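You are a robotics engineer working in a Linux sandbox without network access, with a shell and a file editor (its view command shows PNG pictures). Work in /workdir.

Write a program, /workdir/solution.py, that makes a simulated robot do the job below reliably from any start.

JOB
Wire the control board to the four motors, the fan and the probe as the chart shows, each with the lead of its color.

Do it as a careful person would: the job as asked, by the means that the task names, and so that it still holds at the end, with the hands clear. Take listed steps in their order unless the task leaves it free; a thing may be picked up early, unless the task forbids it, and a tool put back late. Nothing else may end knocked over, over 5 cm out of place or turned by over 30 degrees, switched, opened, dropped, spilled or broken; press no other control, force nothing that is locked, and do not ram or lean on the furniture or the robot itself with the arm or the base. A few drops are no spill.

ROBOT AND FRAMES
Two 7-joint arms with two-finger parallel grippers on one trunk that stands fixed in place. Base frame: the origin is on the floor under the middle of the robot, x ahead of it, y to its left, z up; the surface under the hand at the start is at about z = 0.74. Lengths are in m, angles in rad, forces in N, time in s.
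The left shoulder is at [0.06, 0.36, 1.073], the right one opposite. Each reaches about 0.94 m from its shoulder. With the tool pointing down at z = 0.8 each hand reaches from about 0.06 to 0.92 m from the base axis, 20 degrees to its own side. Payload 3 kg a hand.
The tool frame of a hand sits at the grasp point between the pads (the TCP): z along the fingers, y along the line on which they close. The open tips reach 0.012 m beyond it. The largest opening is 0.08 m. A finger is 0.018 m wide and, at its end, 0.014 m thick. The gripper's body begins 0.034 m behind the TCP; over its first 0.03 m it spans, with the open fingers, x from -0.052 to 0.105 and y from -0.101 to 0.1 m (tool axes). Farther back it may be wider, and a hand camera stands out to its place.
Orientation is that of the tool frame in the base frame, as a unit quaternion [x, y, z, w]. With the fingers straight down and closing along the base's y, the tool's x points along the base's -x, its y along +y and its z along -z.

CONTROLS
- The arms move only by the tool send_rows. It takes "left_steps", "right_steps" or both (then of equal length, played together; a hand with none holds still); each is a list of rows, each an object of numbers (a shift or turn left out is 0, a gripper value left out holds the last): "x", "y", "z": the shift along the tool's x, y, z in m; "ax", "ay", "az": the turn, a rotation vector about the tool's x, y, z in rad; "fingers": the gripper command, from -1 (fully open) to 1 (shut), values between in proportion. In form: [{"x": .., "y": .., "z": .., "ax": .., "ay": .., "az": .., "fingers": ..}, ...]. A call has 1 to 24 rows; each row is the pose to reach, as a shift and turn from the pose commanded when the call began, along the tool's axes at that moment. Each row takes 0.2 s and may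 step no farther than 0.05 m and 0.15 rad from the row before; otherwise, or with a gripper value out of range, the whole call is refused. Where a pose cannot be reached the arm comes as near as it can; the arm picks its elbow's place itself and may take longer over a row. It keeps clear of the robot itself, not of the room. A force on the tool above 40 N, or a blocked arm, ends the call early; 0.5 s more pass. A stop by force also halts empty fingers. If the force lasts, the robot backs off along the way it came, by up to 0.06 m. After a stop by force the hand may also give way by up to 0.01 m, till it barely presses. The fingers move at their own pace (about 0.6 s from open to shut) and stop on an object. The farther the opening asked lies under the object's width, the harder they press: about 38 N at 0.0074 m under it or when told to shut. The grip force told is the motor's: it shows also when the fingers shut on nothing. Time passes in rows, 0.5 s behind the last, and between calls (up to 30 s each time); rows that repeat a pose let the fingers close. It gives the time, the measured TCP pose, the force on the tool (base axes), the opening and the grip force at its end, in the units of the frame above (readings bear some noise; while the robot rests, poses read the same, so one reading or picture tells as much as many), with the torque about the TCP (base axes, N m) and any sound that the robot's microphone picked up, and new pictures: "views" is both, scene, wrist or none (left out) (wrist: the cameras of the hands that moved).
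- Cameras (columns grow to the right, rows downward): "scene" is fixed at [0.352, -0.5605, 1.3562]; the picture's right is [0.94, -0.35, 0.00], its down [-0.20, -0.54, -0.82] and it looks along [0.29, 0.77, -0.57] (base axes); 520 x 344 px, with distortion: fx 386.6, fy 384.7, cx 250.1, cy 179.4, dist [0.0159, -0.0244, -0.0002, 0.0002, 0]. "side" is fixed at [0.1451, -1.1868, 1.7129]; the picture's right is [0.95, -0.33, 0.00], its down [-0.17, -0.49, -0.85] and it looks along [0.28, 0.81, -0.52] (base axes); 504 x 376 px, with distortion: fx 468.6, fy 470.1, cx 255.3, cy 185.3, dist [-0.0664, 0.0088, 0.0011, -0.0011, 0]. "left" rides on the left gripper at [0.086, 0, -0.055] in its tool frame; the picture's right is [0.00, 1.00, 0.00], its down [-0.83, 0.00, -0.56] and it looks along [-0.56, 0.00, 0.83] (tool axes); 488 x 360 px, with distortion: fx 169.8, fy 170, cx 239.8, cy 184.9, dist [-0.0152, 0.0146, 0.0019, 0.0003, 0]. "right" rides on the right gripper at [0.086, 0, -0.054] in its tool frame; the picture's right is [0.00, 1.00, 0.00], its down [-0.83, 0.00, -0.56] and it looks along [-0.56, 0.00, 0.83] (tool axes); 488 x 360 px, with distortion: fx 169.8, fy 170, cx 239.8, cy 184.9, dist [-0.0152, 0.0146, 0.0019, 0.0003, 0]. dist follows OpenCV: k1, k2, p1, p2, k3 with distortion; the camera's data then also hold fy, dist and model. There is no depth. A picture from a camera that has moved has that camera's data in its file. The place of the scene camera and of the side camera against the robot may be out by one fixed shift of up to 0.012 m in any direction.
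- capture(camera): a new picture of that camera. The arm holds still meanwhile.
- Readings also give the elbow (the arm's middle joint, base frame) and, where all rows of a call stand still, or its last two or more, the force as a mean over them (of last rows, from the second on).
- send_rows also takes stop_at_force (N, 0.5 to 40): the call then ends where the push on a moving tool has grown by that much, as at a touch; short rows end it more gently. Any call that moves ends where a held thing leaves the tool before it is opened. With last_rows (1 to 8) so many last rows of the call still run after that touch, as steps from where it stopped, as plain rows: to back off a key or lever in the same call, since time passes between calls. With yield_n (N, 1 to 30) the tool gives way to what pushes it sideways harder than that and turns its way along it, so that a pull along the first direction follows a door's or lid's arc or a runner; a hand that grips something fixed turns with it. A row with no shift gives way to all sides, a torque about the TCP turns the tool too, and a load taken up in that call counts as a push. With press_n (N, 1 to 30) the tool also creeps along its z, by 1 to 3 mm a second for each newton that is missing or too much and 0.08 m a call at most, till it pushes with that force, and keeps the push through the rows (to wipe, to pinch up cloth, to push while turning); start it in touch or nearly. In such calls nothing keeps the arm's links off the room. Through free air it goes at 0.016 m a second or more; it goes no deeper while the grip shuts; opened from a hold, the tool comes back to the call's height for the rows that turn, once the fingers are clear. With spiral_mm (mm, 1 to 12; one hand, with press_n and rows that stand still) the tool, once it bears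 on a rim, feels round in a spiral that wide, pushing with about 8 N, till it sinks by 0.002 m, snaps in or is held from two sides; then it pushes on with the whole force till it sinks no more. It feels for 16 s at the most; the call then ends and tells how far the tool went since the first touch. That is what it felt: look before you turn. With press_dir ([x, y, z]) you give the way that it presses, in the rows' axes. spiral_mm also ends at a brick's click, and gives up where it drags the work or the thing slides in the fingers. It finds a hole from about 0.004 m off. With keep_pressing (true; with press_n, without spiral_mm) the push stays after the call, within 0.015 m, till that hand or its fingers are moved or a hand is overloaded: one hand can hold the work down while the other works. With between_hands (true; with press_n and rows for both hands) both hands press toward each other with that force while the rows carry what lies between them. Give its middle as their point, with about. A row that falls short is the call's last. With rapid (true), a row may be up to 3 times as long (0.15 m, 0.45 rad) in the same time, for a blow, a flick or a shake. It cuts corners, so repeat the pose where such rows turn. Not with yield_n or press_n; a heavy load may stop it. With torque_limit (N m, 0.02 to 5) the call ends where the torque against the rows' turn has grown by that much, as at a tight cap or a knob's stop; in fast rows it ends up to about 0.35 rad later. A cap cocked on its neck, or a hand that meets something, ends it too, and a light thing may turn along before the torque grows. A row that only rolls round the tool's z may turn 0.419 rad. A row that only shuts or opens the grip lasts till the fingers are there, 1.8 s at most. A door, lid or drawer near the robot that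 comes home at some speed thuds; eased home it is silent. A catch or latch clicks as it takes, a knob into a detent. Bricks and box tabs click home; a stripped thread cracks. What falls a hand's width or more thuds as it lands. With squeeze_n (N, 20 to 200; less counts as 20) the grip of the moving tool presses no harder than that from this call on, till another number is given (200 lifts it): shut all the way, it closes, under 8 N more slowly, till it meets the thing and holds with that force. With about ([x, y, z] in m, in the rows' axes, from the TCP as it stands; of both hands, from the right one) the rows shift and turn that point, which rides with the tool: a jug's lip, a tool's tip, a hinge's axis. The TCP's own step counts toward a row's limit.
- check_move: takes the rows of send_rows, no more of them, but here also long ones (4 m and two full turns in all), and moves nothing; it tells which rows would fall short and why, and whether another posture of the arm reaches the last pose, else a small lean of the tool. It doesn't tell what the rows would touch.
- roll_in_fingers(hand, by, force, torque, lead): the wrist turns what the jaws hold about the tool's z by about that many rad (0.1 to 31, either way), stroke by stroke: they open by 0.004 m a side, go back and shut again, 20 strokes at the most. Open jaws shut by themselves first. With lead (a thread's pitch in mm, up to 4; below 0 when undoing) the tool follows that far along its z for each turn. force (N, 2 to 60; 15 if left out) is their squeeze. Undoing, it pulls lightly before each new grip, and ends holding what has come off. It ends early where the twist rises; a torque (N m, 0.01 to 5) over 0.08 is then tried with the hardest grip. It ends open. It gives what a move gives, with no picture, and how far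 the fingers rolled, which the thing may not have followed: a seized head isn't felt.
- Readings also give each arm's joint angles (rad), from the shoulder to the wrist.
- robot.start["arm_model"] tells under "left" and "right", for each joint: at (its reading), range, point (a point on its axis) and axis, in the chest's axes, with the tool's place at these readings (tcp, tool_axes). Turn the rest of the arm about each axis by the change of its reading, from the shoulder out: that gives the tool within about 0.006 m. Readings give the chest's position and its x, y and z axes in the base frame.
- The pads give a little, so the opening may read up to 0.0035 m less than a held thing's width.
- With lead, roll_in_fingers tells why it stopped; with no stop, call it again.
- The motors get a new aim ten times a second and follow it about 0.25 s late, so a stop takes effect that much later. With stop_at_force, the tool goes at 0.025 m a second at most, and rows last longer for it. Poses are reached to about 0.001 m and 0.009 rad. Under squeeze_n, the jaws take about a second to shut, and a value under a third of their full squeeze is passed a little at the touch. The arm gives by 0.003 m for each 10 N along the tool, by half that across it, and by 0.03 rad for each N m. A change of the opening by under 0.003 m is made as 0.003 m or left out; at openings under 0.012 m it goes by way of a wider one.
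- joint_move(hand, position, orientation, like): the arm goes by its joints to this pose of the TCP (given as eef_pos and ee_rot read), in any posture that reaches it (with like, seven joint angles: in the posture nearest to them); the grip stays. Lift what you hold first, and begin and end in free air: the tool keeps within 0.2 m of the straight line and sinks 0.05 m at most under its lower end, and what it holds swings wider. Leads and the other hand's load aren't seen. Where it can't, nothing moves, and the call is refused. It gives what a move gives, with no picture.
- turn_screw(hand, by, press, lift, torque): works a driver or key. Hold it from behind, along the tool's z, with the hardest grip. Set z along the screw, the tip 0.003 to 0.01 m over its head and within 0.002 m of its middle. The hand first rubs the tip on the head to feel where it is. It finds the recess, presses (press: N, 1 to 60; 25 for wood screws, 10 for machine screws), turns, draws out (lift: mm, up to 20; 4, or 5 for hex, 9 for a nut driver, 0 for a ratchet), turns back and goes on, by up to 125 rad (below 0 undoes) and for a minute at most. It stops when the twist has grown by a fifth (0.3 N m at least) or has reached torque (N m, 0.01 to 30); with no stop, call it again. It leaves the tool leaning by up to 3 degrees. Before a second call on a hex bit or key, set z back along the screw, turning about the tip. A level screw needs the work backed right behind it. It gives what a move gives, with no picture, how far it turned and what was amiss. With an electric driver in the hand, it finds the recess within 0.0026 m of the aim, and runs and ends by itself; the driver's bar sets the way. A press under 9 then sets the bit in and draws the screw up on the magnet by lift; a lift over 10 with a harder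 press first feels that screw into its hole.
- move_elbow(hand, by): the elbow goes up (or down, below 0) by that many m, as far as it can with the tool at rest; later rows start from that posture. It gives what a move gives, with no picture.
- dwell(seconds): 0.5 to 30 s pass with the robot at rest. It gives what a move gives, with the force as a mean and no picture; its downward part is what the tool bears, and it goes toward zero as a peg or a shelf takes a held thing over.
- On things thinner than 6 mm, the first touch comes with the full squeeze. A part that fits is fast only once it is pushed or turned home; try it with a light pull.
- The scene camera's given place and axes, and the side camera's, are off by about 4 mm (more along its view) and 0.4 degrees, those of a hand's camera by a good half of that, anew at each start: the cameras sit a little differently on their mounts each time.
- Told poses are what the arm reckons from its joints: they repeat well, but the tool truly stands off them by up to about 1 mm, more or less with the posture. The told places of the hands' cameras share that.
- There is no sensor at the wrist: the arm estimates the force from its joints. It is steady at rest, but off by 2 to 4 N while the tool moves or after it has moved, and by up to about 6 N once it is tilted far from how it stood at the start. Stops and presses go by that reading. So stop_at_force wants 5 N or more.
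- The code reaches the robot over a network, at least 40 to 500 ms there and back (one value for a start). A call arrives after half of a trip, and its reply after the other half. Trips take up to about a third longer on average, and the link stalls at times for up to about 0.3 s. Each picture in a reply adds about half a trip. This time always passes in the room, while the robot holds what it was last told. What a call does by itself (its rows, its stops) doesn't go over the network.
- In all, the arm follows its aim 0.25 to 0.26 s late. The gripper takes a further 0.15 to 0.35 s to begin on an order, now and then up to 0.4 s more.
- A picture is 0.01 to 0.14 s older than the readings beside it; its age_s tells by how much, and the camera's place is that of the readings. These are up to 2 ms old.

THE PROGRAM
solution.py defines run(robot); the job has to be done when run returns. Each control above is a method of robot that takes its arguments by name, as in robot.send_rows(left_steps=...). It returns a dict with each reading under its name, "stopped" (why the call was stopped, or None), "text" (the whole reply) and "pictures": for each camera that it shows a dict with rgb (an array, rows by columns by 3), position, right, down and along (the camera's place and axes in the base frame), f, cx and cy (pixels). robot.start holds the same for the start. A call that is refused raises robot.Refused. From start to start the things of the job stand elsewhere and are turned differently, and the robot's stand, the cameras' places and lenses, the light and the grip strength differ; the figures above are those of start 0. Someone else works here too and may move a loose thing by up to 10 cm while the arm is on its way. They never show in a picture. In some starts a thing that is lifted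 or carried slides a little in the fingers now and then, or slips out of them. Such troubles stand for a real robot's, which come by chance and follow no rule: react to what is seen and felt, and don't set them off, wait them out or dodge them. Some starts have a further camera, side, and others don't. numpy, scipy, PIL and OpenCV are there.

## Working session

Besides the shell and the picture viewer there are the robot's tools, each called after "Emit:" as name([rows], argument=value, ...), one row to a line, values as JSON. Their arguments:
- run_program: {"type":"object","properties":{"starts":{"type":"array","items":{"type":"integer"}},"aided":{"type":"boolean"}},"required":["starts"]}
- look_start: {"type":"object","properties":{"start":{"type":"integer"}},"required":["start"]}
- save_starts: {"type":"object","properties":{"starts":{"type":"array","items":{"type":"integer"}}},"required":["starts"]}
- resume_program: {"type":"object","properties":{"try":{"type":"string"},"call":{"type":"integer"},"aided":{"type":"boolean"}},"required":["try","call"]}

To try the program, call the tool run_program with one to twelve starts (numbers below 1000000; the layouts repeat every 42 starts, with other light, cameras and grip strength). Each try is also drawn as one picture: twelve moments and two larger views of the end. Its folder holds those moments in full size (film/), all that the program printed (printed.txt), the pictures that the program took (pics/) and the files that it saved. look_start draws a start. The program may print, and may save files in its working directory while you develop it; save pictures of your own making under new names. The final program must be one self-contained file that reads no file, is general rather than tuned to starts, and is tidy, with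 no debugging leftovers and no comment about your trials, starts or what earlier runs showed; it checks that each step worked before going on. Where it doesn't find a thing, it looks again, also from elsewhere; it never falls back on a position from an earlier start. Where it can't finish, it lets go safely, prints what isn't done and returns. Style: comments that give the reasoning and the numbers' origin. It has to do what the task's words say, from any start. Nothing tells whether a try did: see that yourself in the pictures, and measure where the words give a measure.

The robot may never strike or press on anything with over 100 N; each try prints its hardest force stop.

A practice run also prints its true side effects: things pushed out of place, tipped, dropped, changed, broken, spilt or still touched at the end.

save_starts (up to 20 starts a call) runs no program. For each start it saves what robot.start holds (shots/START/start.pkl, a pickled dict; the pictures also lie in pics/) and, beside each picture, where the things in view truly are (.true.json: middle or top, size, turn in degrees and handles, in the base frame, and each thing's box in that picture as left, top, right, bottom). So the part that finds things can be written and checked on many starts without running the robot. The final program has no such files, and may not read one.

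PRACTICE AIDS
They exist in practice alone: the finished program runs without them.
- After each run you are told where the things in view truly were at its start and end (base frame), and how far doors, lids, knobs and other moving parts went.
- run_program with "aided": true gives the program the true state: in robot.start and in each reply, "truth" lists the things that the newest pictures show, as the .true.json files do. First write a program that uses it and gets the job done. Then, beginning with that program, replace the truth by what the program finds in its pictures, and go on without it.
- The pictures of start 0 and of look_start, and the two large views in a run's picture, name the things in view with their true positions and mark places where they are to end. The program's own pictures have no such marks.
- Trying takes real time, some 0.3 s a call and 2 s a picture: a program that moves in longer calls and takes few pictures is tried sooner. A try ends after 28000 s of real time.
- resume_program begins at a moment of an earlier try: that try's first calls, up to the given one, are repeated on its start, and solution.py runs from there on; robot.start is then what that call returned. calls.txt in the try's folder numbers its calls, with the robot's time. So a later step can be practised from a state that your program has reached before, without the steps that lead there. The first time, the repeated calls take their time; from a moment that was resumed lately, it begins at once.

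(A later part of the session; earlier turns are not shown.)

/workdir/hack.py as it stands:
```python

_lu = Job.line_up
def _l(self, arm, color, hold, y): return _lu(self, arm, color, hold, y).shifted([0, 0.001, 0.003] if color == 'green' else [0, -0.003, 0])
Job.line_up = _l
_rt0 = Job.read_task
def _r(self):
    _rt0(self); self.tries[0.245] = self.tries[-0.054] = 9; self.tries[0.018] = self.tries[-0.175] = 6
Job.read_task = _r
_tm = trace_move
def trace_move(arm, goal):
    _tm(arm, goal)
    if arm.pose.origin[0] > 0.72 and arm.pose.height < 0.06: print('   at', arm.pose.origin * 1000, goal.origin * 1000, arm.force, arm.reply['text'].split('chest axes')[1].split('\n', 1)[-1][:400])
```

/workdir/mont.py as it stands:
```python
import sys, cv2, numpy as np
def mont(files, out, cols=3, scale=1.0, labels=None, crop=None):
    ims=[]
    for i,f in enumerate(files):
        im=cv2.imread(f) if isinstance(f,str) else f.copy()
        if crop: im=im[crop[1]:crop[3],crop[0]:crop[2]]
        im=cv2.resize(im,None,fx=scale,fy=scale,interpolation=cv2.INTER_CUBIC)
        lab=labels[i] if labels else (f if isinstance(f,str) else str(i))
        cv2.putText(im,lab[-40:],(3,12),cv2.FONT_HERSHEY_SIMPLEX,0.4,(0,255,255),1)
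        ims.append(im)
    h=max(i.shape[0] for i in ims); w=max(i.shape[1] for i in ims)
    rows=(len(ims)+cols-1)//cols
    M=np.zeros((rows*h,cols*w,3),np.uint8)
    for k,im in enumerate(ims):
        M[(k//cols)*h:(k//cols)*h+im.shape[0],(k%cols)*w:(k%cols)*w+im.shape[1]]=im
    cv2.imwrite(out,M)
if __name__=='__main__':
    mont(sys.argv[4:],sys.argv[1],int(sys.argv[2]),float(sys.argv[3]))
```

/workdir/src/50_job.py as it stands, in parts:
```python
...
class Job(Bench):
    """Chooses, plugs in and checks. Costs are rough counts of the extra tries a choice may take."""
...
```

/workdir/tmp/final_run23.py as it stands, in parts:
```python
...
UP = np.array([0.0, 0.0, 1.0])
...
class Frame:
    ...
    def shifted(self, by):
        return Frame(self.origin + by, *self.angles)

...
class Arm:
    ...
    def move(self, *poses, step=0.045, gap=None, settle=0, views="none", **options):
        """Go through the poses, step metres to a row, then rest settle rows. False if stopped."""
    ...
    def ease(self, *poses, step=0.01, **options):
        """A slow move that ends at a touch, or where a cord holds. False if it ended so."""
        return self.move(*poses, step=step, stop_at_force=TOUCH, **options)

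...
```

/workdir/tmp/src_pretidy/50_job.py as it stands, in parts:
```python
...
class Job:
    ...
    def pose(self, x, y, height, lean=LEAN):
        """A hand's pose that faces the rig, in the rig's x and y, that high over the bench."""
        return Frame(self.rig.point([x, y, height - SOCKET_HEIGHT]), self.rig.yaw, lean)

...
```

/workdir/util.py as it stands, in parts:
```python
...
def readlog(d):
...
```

```bash
cd /workdir && cat src/00_head.py src/30_plug.py
```

```text
"""Wire a control board to four motors, a fan and a probe as the chart behind them shows.

All seeing is done with the hand cameras. The chart and the labels over the sockets tell which
lead goes where. The leads lie tangled, so they are wired one by one, the topmost first. Each plug
is looked at from three sides, taken from above, measured in the fingers against its socket and
pushed in till it snaps. A plug that is covered, turned away or beyond one arm's reach is first
laid on a bare spot. At the end every plug is looked at in its socket.

Lengths are in m, angles in rad, forces in N.
"""
from collections import Counter, defaultdict, namedtuple
from contextlib import suppress
from functools import cached_property
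from itertools import combinations, pairwise, permutations

import cv2
import numpy as np
from scipy import ndimage
from scipy.optimize import least_squares, linear_sum_assignment
from scipy.spatial.transform import Rotation

UP = np.array([0.0, 0.0, 1.0])

# The bench, and the rig (board and devices on their plank), measured in rectified close-ups.
# The rig's frame: origin on the socket face in the middle of the board, at socket height;
# x into the face, y to the left, z up.
TABLE_ABOUT = 0.74  # from the robot's description
BENCH_DEPTH = 0.32  # the bench ends a little farther than this in front of the sockets
SOCKET_HEIGHT = 0.030
SOCKET_RIM = (0.0124, 0.0090)  # the thin bright rim round each socket
PORTS = (0.090, 0.054, 0.018, -0.018, -0.054, -0.090)  # y of the board's sockets
DEVICES = (0.315, 0.245, 0.175, -0.175, -0.245, -0.315)  # y of the devices' sockets
GROUPS = (DEVICES[:3], PORTS, DEVICES[3:])  # sockets that fit into one close picture
LABEL_RISE = 0.0176  # a label's middle over its socket
PORT_LABEL, DEVICE_LABEL = (0.017, 0.0068), (0.021, 0.0068)  # half sizes
FACE_PIXEL = 0.0002  # a quarter of what a hand camera resolves on the socket face
PCB_SIZE, PCB_MIDDLE = (0.218, 0.072), (0.044, 0.0, 0.023)
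PLANK_FRONT, PLANK_HALF = -0.008, 0.365
PROBE_TOP = 0.072  # the rig's tallest part
RIG_BOX = ([0.0, -PLANK_HALF, -SOCKET_HEIGHT], [0.1, PLANK_HALF, PROBE_TOP])
NAMES = ("X", "Y", "Z", "E", "FAN", "PROBE")
CHART_NAMES = ("X MOTOR", "Y MOTOR", "Z MOTOR", "E MOTOR", "FAN", "PROBE")
CHART_COLUMNS = ((-1.17, -0.55), NAMES), ((0.55, 1.19), CHART_NAMES)  # in widths of a color cell

# Colors, once a picture is scaled so that the bench top reads TABLE_RGB:
# hue and its tolerance in degrees, and the saturation half way between bench or wood and plastic.
TABLE_RGB = np.array([0.90, 1.0, 1.065], np.float32)
HUES = {"red": (3, 11, 0.52), "orange": (24, 10, 0.60), "yellow": (46, 11, 0.60),
        "green": (128, 38, 0.30), "blue": (214, 14, 0.52)}
DULL_BLUE = (218, 18, 0.34)  # a blue plug's top under the hand; the bench stays below 0.26
COLORS = (*HUES, "white")

# A lead, measured in close-ups. A plug's frame: origin in the middle of its body, x to the nose.
BODY = np.array([0.014, 0.008, 0.007])  # half sizes
EDGE_ROUNDING = 0.0003  # the rounded edges pull the outline in by this much
NOSE_LENGTH = 0.009
TIP = BODY[0] + NOSE_LENGTH
SLEEVE_END = -0.025  # where the cord leaves the black sleeve
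NOSE_BOX = ([BODY[0], -0.005, -0.003], [TIP - 0.0003, 0.005, 0.003])
SLEEVE_BOX = ([SLEEVE_END - 0.01, -0.004, -0.003], [-BODY[0], 0.004, 0.003])  # with 1 cm of cord
CORD_LENGTH, CORD_RADIUS = 0.42, 0.002

# The hand. Sizes are from the robot's description, or measured in its own camera's pictures.
PAD_CORNER = (0.0098, 0.0089, -0.0053)  # tool frame; y counts from the pad's gripping face
FINGER_ROW = 222  # the fingertips begin past this row of the hand's picture
LEAN = np.radians(15)  # fingers that lean this much toward the rig reach 5 cm farther
ELBOW_TWIST = -0.2  # the third joint; below zero the elbow leans inward
GRIP = np.array([-0.0035, 0.0, 0.011])  # the TCP on a plug; the tips end over cords on the bench
GRIP_LIMITS = ([-0.0125, -0.003, 0.005], [0.0015, 0.003, 0.017])  # the pads still lie on its body

# Heights of the TCP over the bench.
TIPS_CLEAR = 0.0125  # the fingertips just clear it
CARRY_HEIGHT = 0.066  # a held plug clears the seated ones by 10 mm
HOVER = 0.088  # the fingers clear seated plugs, the hand's body clears the rig
OVER_RIG = 0.125  # the fingers clear the probe

# Openings of the fingers. The pads give, so a grip reads about 1 mm under the true width.
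WIDE_OPEN = 0.08
SET_FREE = 0.04  # a plug that its cord swings round cannot jam in this opening
AROUND_PLUG = 0.023  # 3.5 mm to spare on each side, too little for a cord
AROUND_CORD = 0.014
PLUG_GAPS = (0.0143, 0.0162)  # on a plug's width and nothing else
ON_SIDE_GAPS = (0.0123, 0.0143)  # on its height
EMPTY = 0.0015  # a cord still reads 0.0025

# Forces. The arm's estimate is off by up to 4 N, and plugs take 5 to 25 N to go in or come out.
TOUCH = 8
PUSHES = (16, 30, 30)

# Scores of a plug in a picture. Its body alone gives up to 0.55; sleeve, nose and cord the rest.
SURE, FAIR, FAINT, COVERED = 0.65, 0.5, 0.4, 0.3

MOST_TRIES = 12  # for one socket; laying its plug elsewhere counts as a try
MOST_STEPS = 72  # six for each socket


# ----------------------------------------------------------------------------------------- plugs
def crosses_box(eye, points, low, high, before=np.inf):
    """Whether the sight lines to points pass through a box; with before=1, ahead of the points."""
    with np.errstate(divide="ignore", invalid="ignore"):
        a, b = ((corner - eye) / (points - eye) for corner in (low, high))
    enter, leave = np.minimum(a, b).max(1), np.maximum(a, b).min(1)
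    return (enter < leave) & (enter < before)


# Test points in the plug's frame: in the body, just round it, on the nose, the sleeve and the cord.
IN_BODY = np.r_[grid([-12, -6, 0, 6, 12], [-6, 0, 6], [6]),
                grid([-12, 0, 12], [-6, 6], [-5])] / 1000
ROUND_BODY = np.r_[grid([-12, -4, 4, 12], [-10.5, 10.5], [-7, 8]),
                   grid([-17, 17], [-7.5, 7.5], [-7, 8])] / 1000
ON_NOSE = grid([18, 20.5], [-2.5, 2.5], [3]) / 1000
ON_SLEEVE = grid([-22, -19.5, -17], [0], [1]) / 1000
ON_CORD = grid([-34, -31, -28], [0], [-1]) / 1000


def plug_scores(view, color, origins, yaw):
    """How much a level plug at each origin looks like the picture: 1 is a perfect match."""
    frame = Frame(origins.mean(0), yaw)
    eye = frame.local(view.position)

    def share(name, local):
        if not len(local):
            return 0.5  # a part that the body hides counts neither way
        return view.at(view.masks[name], origins[:, None] + local @ frame.axes.T).mean(1)

    def clear(local, margin, before=np.inf):
        return local[~crosses_box(eye, local, -BODY - margin, BODY + margin, before)]

    body = share(color, IN_BODY) - share(color, clear(ROUND_BODY, 0.001))
    nose = share("white", clear(ON_NOSE, 0.0005, 1))
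    sleeve = share("black", clear(ON_SLEEVE, 0.0005, 1))
    return 0.55 * body + 0.12 * nose + 0.2 * sleeve + 0.13 * share(color, ON_CORD)


def match_plug(views, color, near):
    """The level plug close to a point that matches the views best: (score, frame)."""
    def search(plug, step, degrees, rises=(0.0,)):
        steps = np.arange(-2, 3) * step
        sight = views[0].position - plug.origin
        origins = plug.origin + grid(steps, steps, rises) @ [[1, 0, 0], [0, 1, 0], sight / sight[2]]
        yaws = plug.yaw + np.radians(degrees)
        scores = np.mean([[plug_scores(view, color, origins, yaw) for yaw in yaws]
                          for view in views], axis=0)
        turn, place = np.unravel_index(scores.argmax(), scores.shape)
        return scores.max(), Frame(origins[place], yaws[turn])

    # It may lie on other leads, but one view cannot tell how high.
    rises = (0.0, 0.004, 0.008, 0.013, 0.018) if len(views) > 1 else (0.0,)
    rough = search(Frame(near, 0.0), 0.004, np.arange(0, 360, 15), rises)[1]
    # The rough steps may miss the thin parts that tell front from back, so both ways are tried.
    better = search(rough, 0.0015, np.r_[-12:13:4, 168:193:4])[1]
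    return search(better, 0.0006, (-3, 0, 3))


def in_sight(view, points, margin=0):
    """Whether points show in the part of a hand's picture that its fingers never cover."""
    uv = view.project(points)
    return ((uv > margin) & (uv + margin < [view.grey.shape[1] - 1, FINGER_ROW])).all(-1)


def plain_to_see(view, rig, points, margin):
    """Whether points on the bench show well: not behind the rig, and from 28 degrees or more."""
    eye, local = rig.local(view.position), rig.local(points)
    steep = (eye - local)[:, 2] > np.sin(np.radians(28)) * np.linalg.norm(eye - local, axis=1)
    return in_sight(view, points, margin) & steep & ~crosses_box(eye, local, *RIG_BOX, 1)


def find_plugs(view, rig, color, seated):
    """The loose plugs of that color on the bench as (score, frame), best first."""
    step = 0.003
    xs, ys = np.arange(-BENCH_DEPTH, 0.08, step), np.arange(-0.62, 0.62, step)
    points = rig.point(grid(xs, ys, [BODY[2] - SOCKET_HEIGHT]))
    usable = plain_to_see(view, rig, points, 0)
    for plug in seated:
        usable &= ~crosses_box(plug.local(view.position), plug.local(points),
                               -BODY - 0.002, BODY + 0.002)
    cover = np.zeros(len(points))
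    cover[usable] = view.at(view.masks[color], points[usable])
    # Blurred by 5 mm, a body keeps 0.85 of its color, or half under a cord; a cord keeps a third.
    cover = ndimage.gaussian_filter(cover.reshape(len(xs), -1), 0.005 / step).ravel()
    found = []
    for _ in range(8):
        if cover.max() < 0.43:
            break
        near = points[cover.argmax()]
        cover[np.linalg.norm(points - near, axis=1) < 0.018] = 0
        if in_sight(view, near, 15):
            found.append(match_plug([view], color, near))
    plugs = []
    for score, frame in sorted(found, key=lambda item: -item[0]):
        if all(distance(frame, other) > 2 * BODY[2] for _, other in plugs):
            plugs.append((score, frame))
    return plugs


def crossings(view, rig, upper, lower):
    """How much shows one lead crossing over another, cutting a gap into a straight stretch."""
    points = rig.point(grid(np.arange(-BENCH_DEPTH, -0.02, 0.002), np.arange(-0.5, 0.5, 0.002),
                            [2 * CORD_RADIUS - SOCKET_HEIGHT]))
    points = points[in_sight(view, points, 20)]
    points = points[view.at(view.masks[upper], points) > 0.8]
    lines = np.array([np.outer(np.arange(0.006, 0.025, 0.003), unit(angle))
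                      for angle in np.arange(0, np.pi, 0.1)])
    before, after = (view.at(view.masks[lower], points[:, None, None] + side * lines).mean(2)
                     for side in (-1, 1))
    return np.sum(np.minimum(before, after).max(1) > 0.6)


def box_outline(eye, low, high, count):
    """Points on the edges that bound a box as seen from eye, each with its edge's direction."""
    middle, half = np.add(low, high) / 2, np.subtract(high, low) / 2
    rows = []
    for k in range(3):
        i, j = (k + 1) % 3, (k + 2) % 3
        for a, b in grid([-1, 1], [-1, 1]):
            # Such an edge lies between a face that is seen and one that is not.
            if (a * (eye - middle)[i] > half[i]) != (b * (eye - middle)[j] > half[j]):
                for t in np.linspace(-0.8, 0.8, count):
                    point = middle.copy()
                    point[[i, j, k]] += a * half[i], b * half[j], t * half[k]
                    rows.append(np.r_[point, np.eye(3)[k]])
    return np.array(rows)


def plug_outline(eye, color):
    """The outline of what shows the plug's color, in its frame: (points, directions)."""
    def beside(rows, box):
        return rows[~crosses_box(eye, rows[:, :3], *box)]

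    body = (EDGE_ROUNDING - BODY, BODY - EDGE_ROUNDING)
    rows = box_outline(eye, *body, 6)
    if color == "white":  # the light grey nose does not stand out from this body
        rows = np.r_[beside(rows, NOSE_BOX), beside(box_outline(eye, *NOSE_BOX, 3), body)]
    return np.hsplit(beside(rows, SLEEVE_BOX), 2)


def find_edges(view, color, plug, reach):
    """A plug's outline within reach pixels of where it should be.

    Gives points on it (plug frame), the edge's pixel and normal for each, and which were seen.
    """
    local, directions = plug_outline(plug.local(view.position), color)
    uv = view.project(plug.point(local))
    normals = (view.project(plug.point(local + 0.001 * directions)) - uv)[:, ::-1] * [1, -1]
    normals /= np.linalg.norm(normals, axis=1, keepdims=True) + 1e-9
    normals *= np.sign(((uv - view.project(plug.origin)) * normals).sum(1))[:, None]
    steps = np.arange(-reach, reach + 0.01, 0.125)

    def profile(image, offset):
        return sample(image, uv[:, None] + (steps[:, None] + offset) * normals[:, None])

    # An edge is a jump in the picture with the plug's color inside it and not outside.
    mask = view.masks[color]
    jump = np.linalg.norm(profile(view.balanced, 0.75) - profile(view.balanced, -0.75), axis=2)
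    leaves = profile(mask, -2.0) * (1 - np.minimum(profile(mask, 2.0), profile(mask, 3.5)))
    strength = ndimage.gaussian_filter1d(jump, 4, axis=1) * ramp(leaves, 0.1, 0.5)
    return local, uv + steps[strength.argmax(1), None] * normals, normals, strength.max(1) > 0.08


def fit_outline(views, color, plug, spread, reaches):
    """Fit the body's outline to the pictures' edges: (frame, share of the outline that is met).

    The plug is where it is said to be, give or take spread (along, across, up, yaw, pitch, roll);
    reaches lists how many pixels to search in each round. An edge is good to about 0.7 px.
    """
    def frame_of(x):
        return Frame.of(plug.numbers + np.r_[axes_at(plug.yaw) @ x[:3], x[3:]])

    def misses(x):
        frame = frame_of(x)
        return np.concatenate([((view.project(frame.point(local)) - pixels) * normals).sum(1)[seen]
                               for view, (local, pixels, normals, seen) in zip(views, edges)])

    x = np.zeros(6)
    for reach in reaches:
        edges = [find_edges(view, color, frame_of(x), reach) for view in views]
        x = least_squares(lambda x: np.r_[misses(x) / 0.7, x / spread], x,
                          loss="soft_l1", x_scale=spread).x
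    return frame_of(x), np.sum(np.abs(misses(x)) < 1.2) / sum(len(edge[0]) for edge in edges)


def refine_lying(views, color, plug):
    """A loose plug, which may lie askew on other leads."""
    return fit_outline(views, color, plug, [0.002, 0.002, 0.002, 0.1, 0.08, 0.08], (3.5, 2.5, 1.5))


def refine_held(view, color, plug):
    """A plug between the pads, which let it slide, tip and, being soft, roll a little."""
    if color == "blue":
        view.masks[color] = view.hue_mask(*DULL_BLUE)
    return fit_outline([view], color, plug, [0.001, 0.0006, 0.002, 0.02, 0.05, 0.04], (7, 4, 2))


def refine_seated(views, color, plug):
    """A plug in a socket, which leaves it free only to stand out."""
    return fit_outline(views, color, plug, [0.003, 0.0005, 0.0002, 0.02, 0.02, 0.02], (5, 3, 1.5))


def cord_in_fingers(view, color, hand):
    """Whether another lead runs between the fingers: on its way out it covers a pad or the plug."""
    step = 0.0005
    spots = grid([-PAD_CORNER[0]], np.arange(-0.0145, 0.0146, step), np.arange(-0.007, 0.013, step))
    low = spots[:, 2] < 0.002
    for name in set(COLORS) - {color}:
        # Higher up only the pads count, and not for white, since their tops may shine.
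        used = low if name == "white" else low | (np.abs(spots[:, 1]) > BODY[1])
        if view.at(view.masks[name], hand.point(spots[used])).sum() > 80:  # 5 mm of cord
            return True
    return False


def follow_cord(views, color, plug):
    """The first 8 cm of a plug's cord, as frames 5 mm apart that point along it to the plug.

    The cord is stiff enough for that stretch to be an arc; the one that the views show is taken.
    """
    step = 0.005
    length = np.arange(1, 17) * step
    arcs = grid(np.arange(-0.3, 0.31, 0.05), np.arange(-30, 31, 1.0), np.arange(-0.2, 0.31, 0.05))
    turn, bend, slope = arcs.T[..., None]
    yaws = plug.yaw + turn + bend * length
    x, y, z = plug.point([SLEEVE_END, 0, 0])
    points = np.stack([x - step * np.cumsum(np.cos(yaws), 1), y - step * np.cumsum(np.sin(yaws), 1),
                       np.maximum(z + slope * length, TABLE_ABOUT + CORD_RADIUS)], -1)
    shows = np.mean([view.at(ndimage.gaussian_filter(view.masks[color], 1.5), points)
                     for view in views], axis=0)
    best = shows.sum(1).argmax()
    seen = shows[best] > 0.4
    return list(map(Frame, points[best, seen], yaws[best, seen]))


def in_other_leads(views, color, points):
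    """Which points lie in a lead of another color: all views that see them show it there."""
    seen = np.array([in_sight(view, points) for view in views])
    taken = np.zeros(len(points), bool)
    for name in set(COLORS) - {color}:
        shows = np.array([view.at(view.masks[name], points) > 0.3 for view in views])
        taken |= (shows | ~seen).all(0)
    return taken & (seen.sum(0) > 1)


def cord_course(one, other):
    """About where the cord between two plugs runs: a cubic curve of the cord's length."""
    t = np.linspace(0, 1, 40)[:, None]
    a, b = (plug.point([SLEEVE_END, 0, 0]) for plug in (one, other))
    for pull in np.arange(0.3, 0.0, -0.01):
        curve = ((1 - t) ** 3 * a + 3 * (1 - t) ** 2 * t * (a - pull * one.ahead)
                 + 3 * (1 - t) * t ** 2 * (b - pull * other.ahead) + t ** 3 * b)
        if np.linalg.norm(np.diff(curve, axis=0), axis=1).sum() < CORD_LENGTH:
            break
    return curve
```

```bash
cd /workdir && bash seg.sh 24_2538 315 415; cat seg.sh pp.py sh.py
```

```text
== 24_2538
[317] lying orange [-79.  -90.4 -19.7] [ 18.8 -11.4  -0.3] 0.55
[317] grip True 0.25 [-14.3   5.    0. ]
[320] gap 0.0154
[321] put [-105.5  -51.7  -12. ] 17.19
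[327] Trying again: another cord is caught between the fingers.
[329]      left [0.9 0.8 0. ] [1.6, -0.3, 0.2] 0.0799 ['heard: pop']
[329] scan [('orange', -80, -44, 78, 73)] {('orange', 'blue'): 11, ('orange', 'white'): 9, ('white', 'orange'): 9}
[329] CONNECT orange -0.054 left
[332] lying orange [-82.3 -44.3 -19.9] [ 64.5 -11.    0.1] 0.68
[332] grip False 1.55 [-21.2   7.5   0. ]
[335] gap 0.0027
[335] put [-178.  -62.  -12.] 13.15
[345] CHECK 0.17 green [ 0.4 -0.2 -0. ] 0.7
[345] CHECK 0.24 yellow [-0.9 -0.3  0.5] 0.89
[345] CHECK 0.32 red [-0.7 -0.7  0.6] 0.85
[348] CHECK -0.09 white [ 3.  -1.4  0. ] 0.16
[348] PRESS -0.09 0.0045
[351] gap 0.0
[351] Trying again: the fingers shut on nothing.
[354] scan [('orange', -130, -46, 57, 82), ('white', -216, -16, 98, 93)] {('orange', 'blue'): 11, ('orange', 'white'): 9, ('white', 'orange'): 9}
[354] CONNECT white -0.09 left
[357] lying white [-215.9  -16.1  -22.7] [90.  -0.8 -0.6] 0.92
[357] grip True 0.25 [-14.3  14.2   0. ]
[360] gap 0.0154
[363] held [-0.5 -0.1  0.2] [-0.3  3.   0.9] 0.91 socket [ 0.  -0.2  0.4] 0.72
[365]      left [-15.5   0.2   0.7] [0.3, 0.7, 0.3] 0.0151 ["STOP
[365] push 16 False [4.5 0.2 0.7]
[366]      left [-9.8  0.1 -0.3] [3.3, 1.8, -1.1] 0.0154 ['heard: snap', "STOP
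[366] push 30 True [10.2  0.1 -0.3]
[369] scan [('orange', -130, -45, 56, 80)] {('orange', 'blue'): 11, ('orange', 'white'): 9, ('white', 'orange'): 9}
[369] CONNECT orange -0.054 left
[372] lying orange [-131.8  -45.2  -20.6] [ 48.7 -10.4   0.9] 0.68
[372] grip True 0.0 [0. 5. 0.]
[375] gap 0.0154
[378] held [-0.7 -0.2  0.5] [-0.3 -1.3  0.1] 1.0 socket [-0.  -0.4  0.2] 0.73
[380]      left [-15.2  -0.1   0.5] [0.5, 0.1, 0.9] 0.0154 ["STOP
[380] push 16 False [ 4.8 -0.1  0.5]
[381]      left [-9.9 -0.1 -0.3] [-2.2, 0.7, 1.0] 0.0154 ['heard: snap', "STOP
[381] push 30 True [10.1 -0.1 -0.3]
[386] CHECK 0.17 green [ 0.3  0.  -0.1] 0.74
[386] CHECK 0.24 yellow [-0.7 -0.2  0.4] 0.96
[386] CHECK 0.32 red [-1.  -0.8  0.9] 0.96
[389] CHECK -0.09 white [-0.1 -0.5 -0. ] 0.53
[389] CHECK -0.054 orange [ 0.4 -0.6  0.1] 0.9
[389] CHECK -0.018 blue [ 0.2 -0.5  0.2] 0.9
[389] CHECK 0.018 green [-0.1 -0.4  0.5] 0.99
[389] CHECK 0.054 yellow [ 0.  -0.5  0.6] 1.0
[389] CHECK 0.09 red [ 0.5 -0.2  0.1] 1.0
[393] CHECK -0.32 white [-1.1  1.   0.4] 0.56
[393] PRESS -0.32 0.0079
[396] gap 0.0154
[397]      right [-9.5  1.  -1.3] [0.7, 1.0, 1.2] 0.0154 ["STOP
[397] push 30 False [10.5  1.  -1.3]
[399] CHECK -0.24 orange [-1.3  0.4  2.2] 0.95
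[399] PRESS -0.24 0.0077
[402] gap 0.0154
[403]      right [-11.3   0.8  -0.6] [1.1, 4.6, 1.9] 0.0154 ["STOP
[403] push 30 False [ 8.7  0.8 -0.6]
[405] CHECK -0.17 blue [-1.2  0.   1.3] 0.9
[406] PRESS -0.17 0.0078
[409] gap 0.0154
[410]      left [-12.   -0.2  -0.8] [-3.0, 1.5, -0.1] 0.0154 ["STOP
[410] push 30 False [ 8.  -0.2 -0.8]
[415] RESULT 12 24 1050.1
[415] All leads are plugged in.
# seg.sh RUN_START from to : part of a trace
r=${1%_*}; s=${1#*_}; echo "== $1"
awk -v a=$2 -v b=$3 '{n=substr($1,2)+0; if($1 ~ /^\[/ && n>=a && n<=b) print}' runs/$(printf %03d $r)_start$s/trace.txt | sed 's/stopped in row [0-9]* ([a-z]* hand): the force on the tool changed by as much as was asked.*/STOP/' | cut -c1-${W:-230}
import sys,glob,json,cv2,numpy as np
from mont import mont
# pp.py RUN_START            -> list ; pp.py RUN_START cols scale a-b,c [crop]
r,s=sys.argv[1].split('_'); d=f'runs/{int(r):03d}_start{s}/pics'
F={int(f.split('/')[-1][:3]):f for f in sorted(glob.glob(d+'/*.png')) if 'left' in f or 'right' in f}
if len(sys.argv)==2:
    for n,f in F.items():
        j=json.load(open(f[:-3]+'json')); print(n,f.split('_')[-1][0],*np.round(np.array(j['position'])*100).astype(int),end=' | ')
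else:
    ns=[n for q in sys.argv[4].split(',') for n in range(int(q.split('-')[0]),int(q.split('-')[-1])+1) if n in F]
    mont([cv2.imread(F[n])[::-1,::-1].copy() for n in ns],'tmp/m.png',int(sys.argv[2]),float(sys.argv[3]),labels=[f'{n}{F[n].split("_")[-1][0]}' for n in ns],crop=eval(sys.argv[5]) if len(sys.argv)>5 else None)
import sys,glob,cv2
from util import *
from mont import mont
# sh.py cols scale [crop=l,t,r,b] run_start:a-b,c ...   -> tmp/m.png
cols,sc=int(sys.argv[1]),float(sys.argv[2]); ims=[];lab=[];crop=None
for a in sys.argv[3:]:
    if a.startswith('crop='): crop=eval(a[5:]); continue
    r,ns=a.split(':'); r,s=r.split('_'); L=readlog(f'runs/{int(r):03d}_start{s}')
    for q in ns.split(','):
        lo,hi=(max(L)-int(q[1:]),max(L)) if q[0]=='e' else (int(q.split('-')[0]),int(q.split('-')[-1]))
        for n in range(lo,hi+1):
            if n in L and handpic(L[n]): c,p=handpic(L[n]); ims.append(p['rgb'][::-1,::-1,::-1].copy()); lab.append(f'{r}_{s} {n} {c[0]}')
mont(ims,'tmp/m.png',cols,sc,labels=lab,crop=crop); print(len(ims))
```

```bash
cd /workdir && python sh.py 3 1.0 24_2538:313-335 && python - <<'E'
from util import *
import numpy as np
L=readlog('runs/024_start2538')
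for n in range(316,337):
    r=L[n]; print(n, np.round(r['left_eef_pos'],3), r['left_finger_gap'], r['left_force'], r['stopped'], r['time'])
E
```

```text
9
316 [0.734 0.083 0.828] 0.0235 [1.0, -0.7, -0.5] None 820.7
317 [0.698 0.188 0.828] 0.0235 [1.3, -0.4, 0.3] None 822.6
318 [0.726 0.138 0.829] 0.0284 [0.3, 0.6, 1.2] None 824.5
319 [0.725 0.139 0.762] 0.0284 [1.4, 0.4, 0.4] None 828.6
320 [0.725 0.139 0.762] 0.0154 [1.6, 0.2, 0.5] None 830.1
321 [0.725 0.139 0.806] 0.0154 [1.7, -0.7, -0.4] None 833.0
322 [0.703 0.178 0.78 ] 0.0154 [1.2, -0.4, 0.1] None 837.7
323 [0.702 0.178 0.758] 0.0154 [0.3, 0.8, 1.9] None 840.1
324 [0.703 0.178 0.758] 0.0402 [0.5, 0.0, -0.3] None 841.6
325 [0.725 0.14  0.806] 0.0402 [0.3, 1.1, -0.2] None 846.3
326 [0.725 0.139 0.828] 0.0402 [1.2, -0.2, 0.3] None 847.2
327 [0.725 0.139 0.828] 0.0799 [1.2, 0.0, 0.2] None 848.8
328 [0.725 0.139 0.828] 0.0799 [1.1, -0.1, 0.3] None 849.7
329 [0.639 0.231 0.93 ] 0.0799 [1.6, -0.3, 0.2] None 851.6
330 [0.743 0.199 0.853] 0.0235 [-0.2, -0.2, 0.8] None 854.1
331 [0.748 0.133 0.828] 0.0235 [0.2, 0.8, -0.9] None 855.8
332 [0.677 0.217 0.828] 0.0235 [1.2, -0.4, 0.8] None 857.8
333 [0.704 0.147 0.828] 0.0143 [1.3, 0.5, 0.4] None 859.5
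334 [0.704 0.148 0.759] 0.0143 [1.2, 0.6, 0.1] None 863.8
335 [0.704 0.148 0.759] 0.0027 [1.3, 0.4, 0.2] None 865.4
336 [0.63  0.168 0.78 ] 0.0027 [0.5, -0.2, -0.7] None 871.0
```

View /workdir/tmp/m.png

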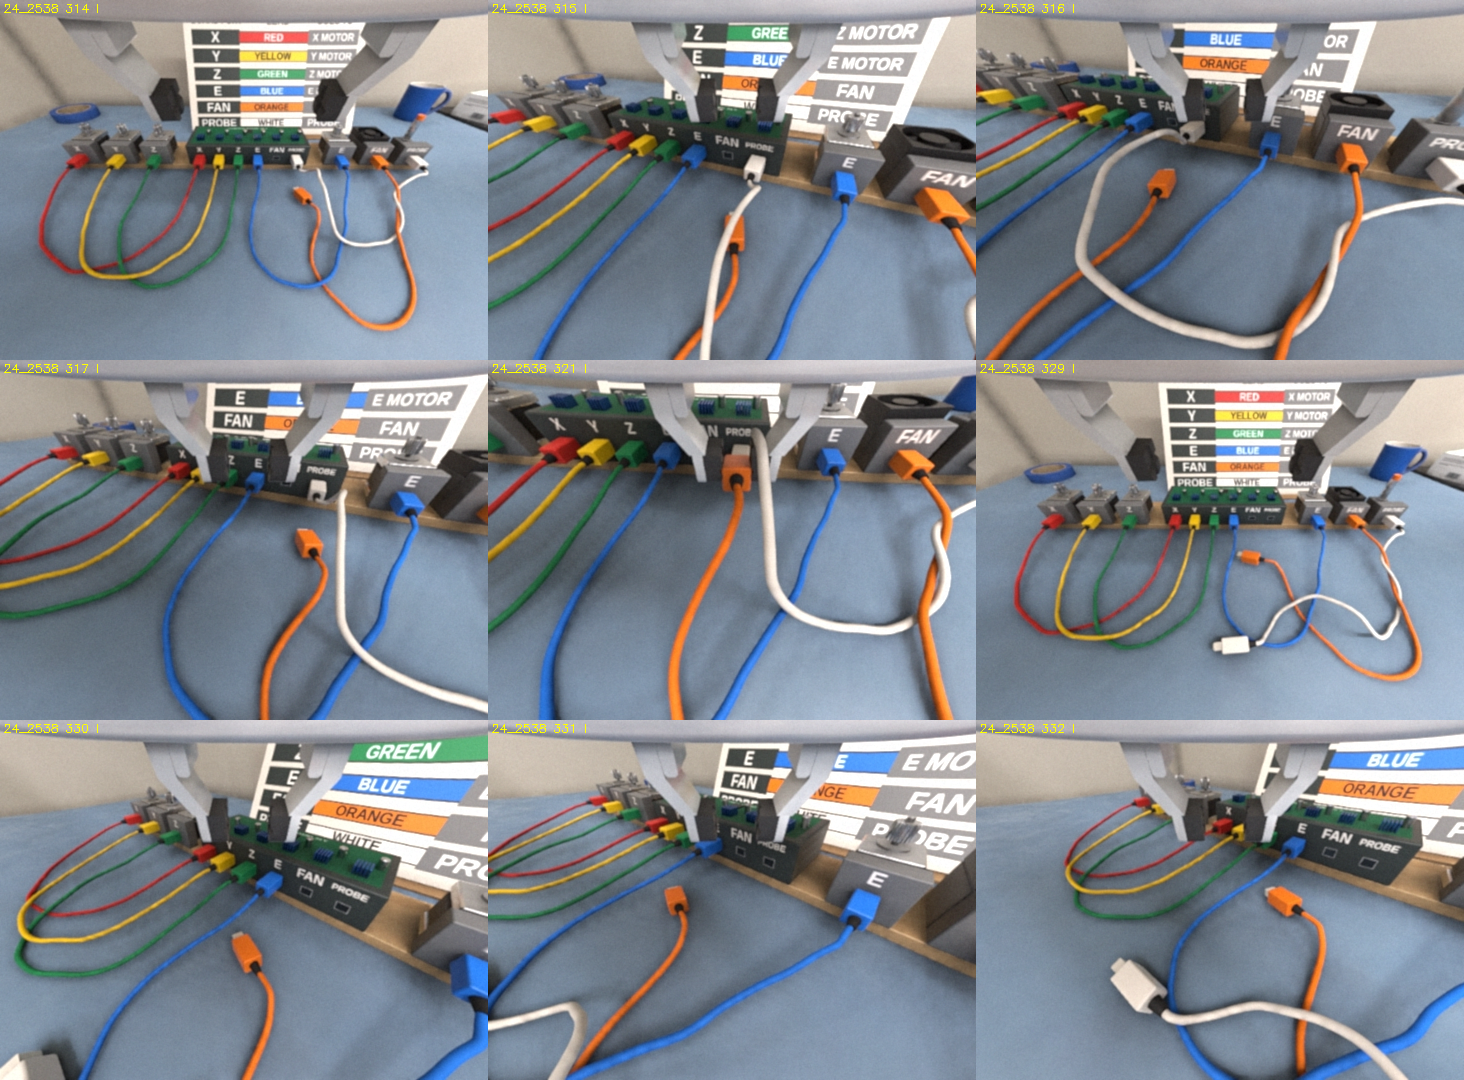

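```bash
cd /workdir && grep -l "pop" runs/0{1,2}*/trace.txt | while read f; do echo "== $f"; grep -B3 "heard: pop" $f | cut -c1-150; done | tail -120
```

```text
== runs/024_start2538/trace.txt
[320] gap 0.0154
[321] put [-105.5  -51.7  -12. ] 17.19
[327] Trying again: another cord is caught between the fingers.
[329]      left [0.9 0.8 0. ] [1.6, -0.3, 0.2] 0.0799 ['heard: pop']
```

```bash
cd /workdir && python pp.py 23_31538 4 0.75 236-275; cat runs/023_start31538/printed.txt | head -40
```

```text
Trying again: the fingers came down on something.
Trying again: the right hand was stopped.
Trying again: the fingers shut on nothing.
Trying again: the plug is tipped in the fingers.
Trying again: the plug is tipped in the fingers.
Trying again: the plug does not go in.
Trying again: the plug is tipped in the fingers.
Trying again: the plug is tipped in the fingers.
Trying again: the plug has slid in the fingers.
Trying again: the plug is tipped in the fingers.
Trying again: the plug does not go in.
Trying again: the plug is tipped in the fingers.
Trying again: the plug has slid in the fingers.
Not done: the white lead is not home in device PROBE.
```

View /workdir/tmp/m.png

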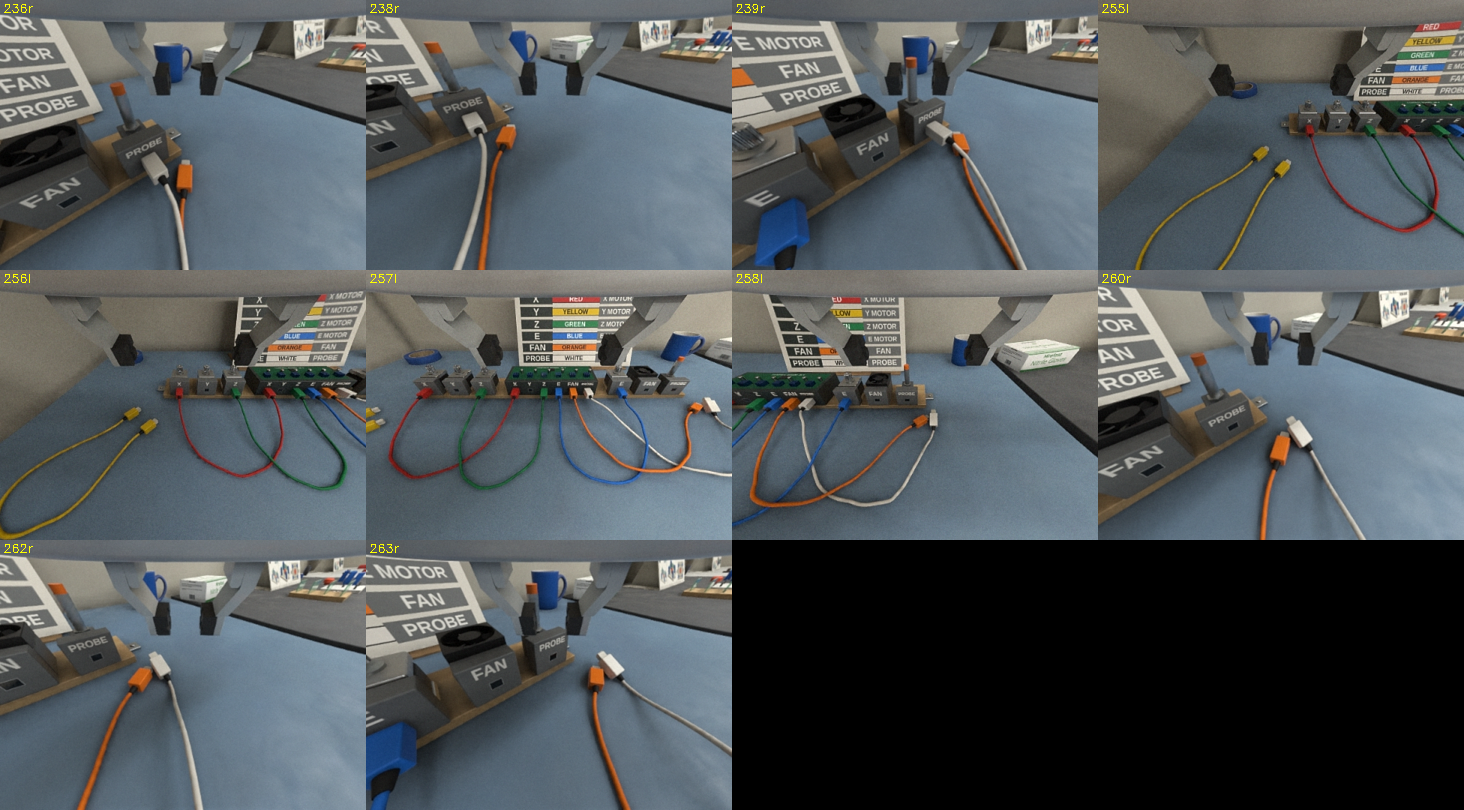

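```bash
cd /workdir && sed -n 215,250p runs/023_start31538/calls.txt | cut -c1-220; cat build.py; cat devlog.py
```

```text
215 515.8 s send_rows
216 518.5 s send_rows
217 521.1 s send_rows
218 524.8 s send_rows
219 527.8 s send_rows
220 529.6 s send_rows
221 531.6 s send_rows
222 533.3 s send_rows
223 537.6 s send_rows
224 538.8 s send_rows
225 545.9 s send_rows
226 548.0 s send_rows
227 549.4 s send_rows
228 556.7 s send_rows
229 557.4 s send_rows
230 558.8 s send_rows
231 559.5 s send_rows
232 562.3 s send_rows
233 564.5 s send_rows
234 565.7 s send_rows
235 566.9 s send_rows
236 569.0 s send_rows
237 570.1 s send_rows
238 571.3 s send_rows
239 574.4 s send_rows
240 577.7 s send_rows
241 578.9 s send_rows
242 580.1 s send_rows
243 581.6 s send_rows
244 584.8 s send_rows
245 586.1 s send_rows
246 587.5 s send_rows
247 588.8 s send_rows
248 591.4 s send_rows
249 593.0 s send_rows
250 594.1 s joint_move
import sys,glob,re
s=''.join(open(f).read() for f in sorted(glob.glob('/workdir/src/*.py')))
if 'final' in sys.argv: s=re.sub(r'^ *trace(_move)?\(.*\n','',s,flags=re.M)
else: s+=open('/workdir/devlog.py').read()
if 'resume' in sys.argv:   # build.py resume RUN_START CALL : inject the job state of that moment
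    r,st=sys.argv[2].split('_'); N=int(sys.argv[3]); T=open(f'/workdir/runs/{int(r):03d}_start{st}/trace.txt').read()
    m=re.search(r'rig \[(.*?)\] (\S+)',T); seated=[]
    for q in re.finditer(r'\[(\d+)\] (CONNECT \w+ (\S+)|push \d+ True)',T):
        if q.group(3): y=float(q.group(3))
        elif int(q.group(1))<=N: seated.append(y)
    s+=f'''
def _rt(self):
    for arm in self.arms:
        arm.look(arm.rest); arm.look(arm.rest.shifted([0, 0, -0.03]))
    self.rig = Frame({[float(x)/1000 for x in m.group(1).split()]}, {m.group(2)}); self.probe = -0.315
    for arm in self.arms: arm.rig = self.rig
    for c, p, d in zip(['red','yellow','green','blue','orange','white'], PORTS, DEVICES):
        self.wanted[p] = self.wanted[d] = c; self.names[p] = p; self.names[d] = d
    self.seated = {{min(self.wanted, key=lambda k: abs(k - y)) for y in {seated}}}
Job.read_task = _rt
'''
if 'hack' in sys.argv: s+=open('/workdir/hack.py').read()
compile(s,'solution.py','exec'); open('/workdir/solution.py','w').write(s); print(len(s.split('\n')),'lines')


# ---- development wrapper (not part of the final program)
import pickle as _pk
np.set_printoptions(precision=1, suppress=True, linewidth=200)
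def trace(*a):
    if a[0] != 'patches': print(*[round(float(x), 4 if abs(x) < 0.1 else 2) if isinstance(x, (float, np.floating)) else x for x in a])
def trace_move(arm, goal):
    e = [l[:230] for l in arm.reply['text'].split('\n') if l and not l.startswith(('left_', 'right_', 'chest', 'time', 'left joints', 'right joints', 'stops so far'))]
    miss = (arm.pose.origin - goal.origin) * 1000
    if e or np.linalg.norm(miss) > 3: print('    ', arm.name, miss, arm.reply[arm.name + '_force'], arm.gap, e)
class _Log:
    def __init__(s, r):
        s._r = r; s.start = r.start; s.Refused = r.Refused; s.n = 0; s.f = open('log.pkl', 'wb'); s._put('start', {}, r.start)
    def _put(s, name, kw, o):
        d = dict(o); d['pictures'] = {c: dict(p, rgb=cv2.imencode('.png', p['rgb'])[1]) for c, p in o.get('pictures', {}).items()}
        _pk.dump((s.n, name, kw, d), s.f); s.f.flush()
    def __getattr__(s, name):
        def call(**kw):
            o = getattr(s._r, name)(**kw); s.n += 1; s._put(name, kw, o); return o
        return call
_run = run
def run(robot):
    import builtins, traceback
    lg = _Log(robot); out = open('trace.txt', 'w')
    globals()['print'] = lambda *a: builtins.print(f'[{lg.n}]', *a, file=out, flush=True)
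    try:
        _run(lg)
    except Exception:
        builtins.print(traceback.format_exc(), file=out, flush=True)
```

```bash
cd /workdir && cat > hack.py <<'E'
def _run(robot):
    job = Job(robot)
    arm = min(job.arms, key=lambda a: a.pose.height)
    arm.move(arm.aim, views="both")
    for k in range(2):
        arm.ease(arm.aim.shifted(0.03 * UP), views="both")
E
python build.py hack
```

```text
1549 lines
```

Emit:
resume_program(try="023_start31538", call=231)

```text
start 31538: the program ran to its end; ended at 564 s after 3 calls; force stops 1, the hardest at 66 N; side effects: none; picture: runs/025_start31538/film.png
truly, at the start (base frame, m): red lead middle [0.631, 0.398, 0.743]; red plug middle [0.755, 0.359, 0.747], turned -94.0 degrees; red plug middle [0.759, 0.419, 0.747], turned -94.0 degrees; yellow lead middle [0.631, 0.656, 0.743]; yellow plug middle [0.712, 0.555, 0.747], turned -128.0 degrees; yellow plug middle [0.749, 0.602, 0.747], turned -128.0 degrees; green lead middle [0.562, 0.139, 0.744]; green plug middle [0.69, 0.104, 0.747], turned -91.0 degrees; green plug middle [0.686, 0.174, 0.747], turned -89.0 degrees; blue lead middle [0.626, 0.163, 0.743]; blue plug middle [0.753, 0.187, 0.747], turned -92.0 degrees; blue plug middle [0.751, 0.127, 0.747], turned -92.0 degrees; orange lead middle [0.638, -0.202, 0.743]; orange plug middle [0.727, -0.108, 0.747], turned -56.0 degrees; orange plug middle [0.76, -0.158, 0.747], turned -56.0 degrees; white lead middle [0.625, -0.041, 0.743]
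truly, at the end (base frame, m): red lead middle [0.681, 0.384, 0.752]; red plug middle [0.799, 0.27, 0.77], turned -90.0 degrees; red plug middle [0.799, 0.495, 0.77], turned -90.0 degrees; yellow lead middle [0.631, 0.656, 0.743]; yellow plug middle [0.712, 0.555, 0.747], turned -128.0 degrees; yellow plug middle [0.749, 0.602, 0.747], turned -128.0 degrees; green lead middle [0.675, 0.276, 0.75]; green plug middle [0.799, 0.198, 0.769], turned -91.0 degrees; green plug middle [0.799, 0.355, 0.77], turned -90.0 degrees; blue lead middle [0.676, 0.083, 0.755]; blue plug middle [0.799, 0.162, 0.77], turned -90.0 degrees; blue plug middle [0.799, 0.005, 0.77], turned -90.0 degrees; orange lead middle [0.649, -0.002, 0.749]; orange plug middle [0.799, 0.126, 0.77], turned -89.0 degrees; orange plug middle [0.674, -0.205, 0.747], turned -153.0 degrees; white lead middle [0.676, -0.056, 0.755]
```

Emit:
resume_program(try="024_start2538", call=328)

```text
start 2538: the program ran to its end; ended at 855 s after 3 calls; force stops 0; side effects: bt white lead is still touched; picture: runs/026_start2538/film.png
truly, at the start (base frame, m): red lead middle [0.62, 0.397, 0.743]; red plug middle [0.749, 0.392, 0.747], turned -79.0 degrees; red plug middle [0.738, 0.451, 0.747], turned -79.0 degrees; yellow lead middle [0.621, 0.629, 0.743]; yellow plug middle [0.739, 0.575, 0.747], turned -101.0 degrees; yellow plug middle [0.751, 0.633, 0.747], turned -101.0 degrees; green lead middle [0.63, 0.276, 0.743]; green plug middle [0.759, 0.292, 0.747], turned -69.0 degrees; green plug middle [0.738, 0.348, 0.747], turned -69.0 degrees; blue lead middle [0.58, 0.109, 0.743]; blue plug middle [0.674, 0.198, 0.747], turned -60.0 degrees; blue plug middle [0.704, 0.146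, 0.747], turned -60.0 degrees; orange lead middle [0.608, -0.029, 0.744]; orange plug middle [0.728, -0.076, 0.747], turned -123.0 degrees; orange plug middle [0.695, -0.126, 0.747], turned -123.0 degrees; white lead middle [0.551, -0.023, 0.744]
truly, at the end (base frame, m): red lead middle [0.681, 0.428, 0.752]; red plug middle [0.799, 0.32, 0.77], turned -90.0 degrees; red plug middle [0.799, 0.545, 0.77], turned -90.0 degrees; yellow lead middle [0.677, 0.376, 0.755]; yellow plug middle [0.799, 0.284, 0.77], turned -90.0 degrees; yellow plug middle [0.799, 0.475, 0.77], turned -90.0 degrees; green lead middle [0.675, 0.33, 0.752]; green plug middle [0.799, 0.248, 0.77], turned -90.0 degrees; green plug middle [0.799, 0.405, 0.77], turned -90.0 degrees; blue lead middle [0.678, 0.158, 0.754]; blue plug middle [0.799, 0.212, 0.77], turned -90.0 degrees; blue plug middle [0.799, 0.056, 0.77], turned -92.0 degrees; orange lead middle [0.663, 0.075, 0.785]; orange plug middle [0.719, 0.203, 0.751], turned 18.0 degrees; orange plug middle [0.799, -0.015, 0.77], turned -91.0 degrees; white lead middle [0.731, 0.051, 0.823]
```

```bash
cd /workdir && ls runs/025_start31538/pics runs/026_start2538/pics; python - <<'E'
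from util import *
from mont import mont
import numpy as np, cv2
ims=[];lab=[]
for d in ('025_start31538','026_start2538'):
    L=readlog('runs/'+d)
    for n in L:
        r=L[n]; print(n, np.round(r['left_eef_pos'],3), np.round(r['right_eef_pos'],3), np.round(r['right_ee_rot'],2), r['right_finger_gap'], r['left_force'], r['right_force'], r.get('stopped'), list(r['pictures']))
        if n in (1,3):
            for c,p in r['pictures'].items():
                im=p['rgb'][...,::-1]
                if c in('left','right'): im=im[::-1,::-1]
                ims.append(cv2.resize(im.copy(),(488,360))); lab.append(f'{d} {n} {c}')
mont(ims,'tmp/m.png',3,1.0,labels=lab)
E
```

```text
runs/025_start31538/pics:
276_right.json
276_right.png
276_scene.json
276_scene.png
277_right.json
277_right.png
277_scene.json
277_scene.png
278_right.json
278_right.png
278_scene.json
278_scene.png

runs/026_start2538/pics:
381_left.json
381_left.png
381_scene.json
381_scene.png
382_left.json
382_left.png
382_scene.json
382_scene.png
383_left.json
383_left.png
383_scene.json
383_scene.png
0 [0.6   0.47  0.999] [ 0.714 -0.109  0.828] [ 0.33  0.94 -0.02  0.06] 0.0796 [-1.1, -1.2, 0.9] [0.5, -0.2, 1.4] None []
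1 [0.6   0.47  0.999] [ 0.714 -0.109  0.828] [ 0.33  0.94 -0.02  0.06] 0.0796 [-1.0, -1.2, 1.0] [0.5, -0.2, 1.4] None ['scene', 'right']
2 [0.6   0.47  0.999] [ 0.714 -0.109  0.859] [ 0.33  0.94 -0.02  0.06] 0.0796 [-1.1, -1.4, 0.8] [0.1, 1.3, 1.2] None ['scene', 'right']
3 [0.6   0.47  0.999] [ 0.713 -0.109  0.888] [ 0.33  0.94 -0.02  0.06] 0.0796 [-1.0, -1.3, 0.9] [1.7, 2.6, 0.4] None ['scene', 'right']
0 [0.725 0.139 0.828] [ 0.599 -0.47   0.998] [0.   0.99 0.   0.13] 0.0799 [1.1, -0.1, 0.3] [-1.1, 0.1, 2.0] None []
1 [0.725 0.139 0.828] [ 0.599 -0.47   0.998] [0.   0.99 0.   0.13] 0.0799 [1.2, -0.1, 0.3] [-1.1, 0.1, 2.0] None ['scene', 'left']
2 [0.725 0.139 0.857] [ 0.599 -0.47   0.998] [0.   0.99 0.   0.13] 0.0799 [1.7, 1.7, -1.8] [-0.9, 0.1, 2.1] None ['scene', 'left']
3 [0.725 0.14  0.887] [ 0.599 -0.47   0.998] [0.   0.99 0.   0.13] 0.0799 [1.1, 0.1, -1.3] [-0.8, 0.1, 2.0] None ['scene', 'left']
```

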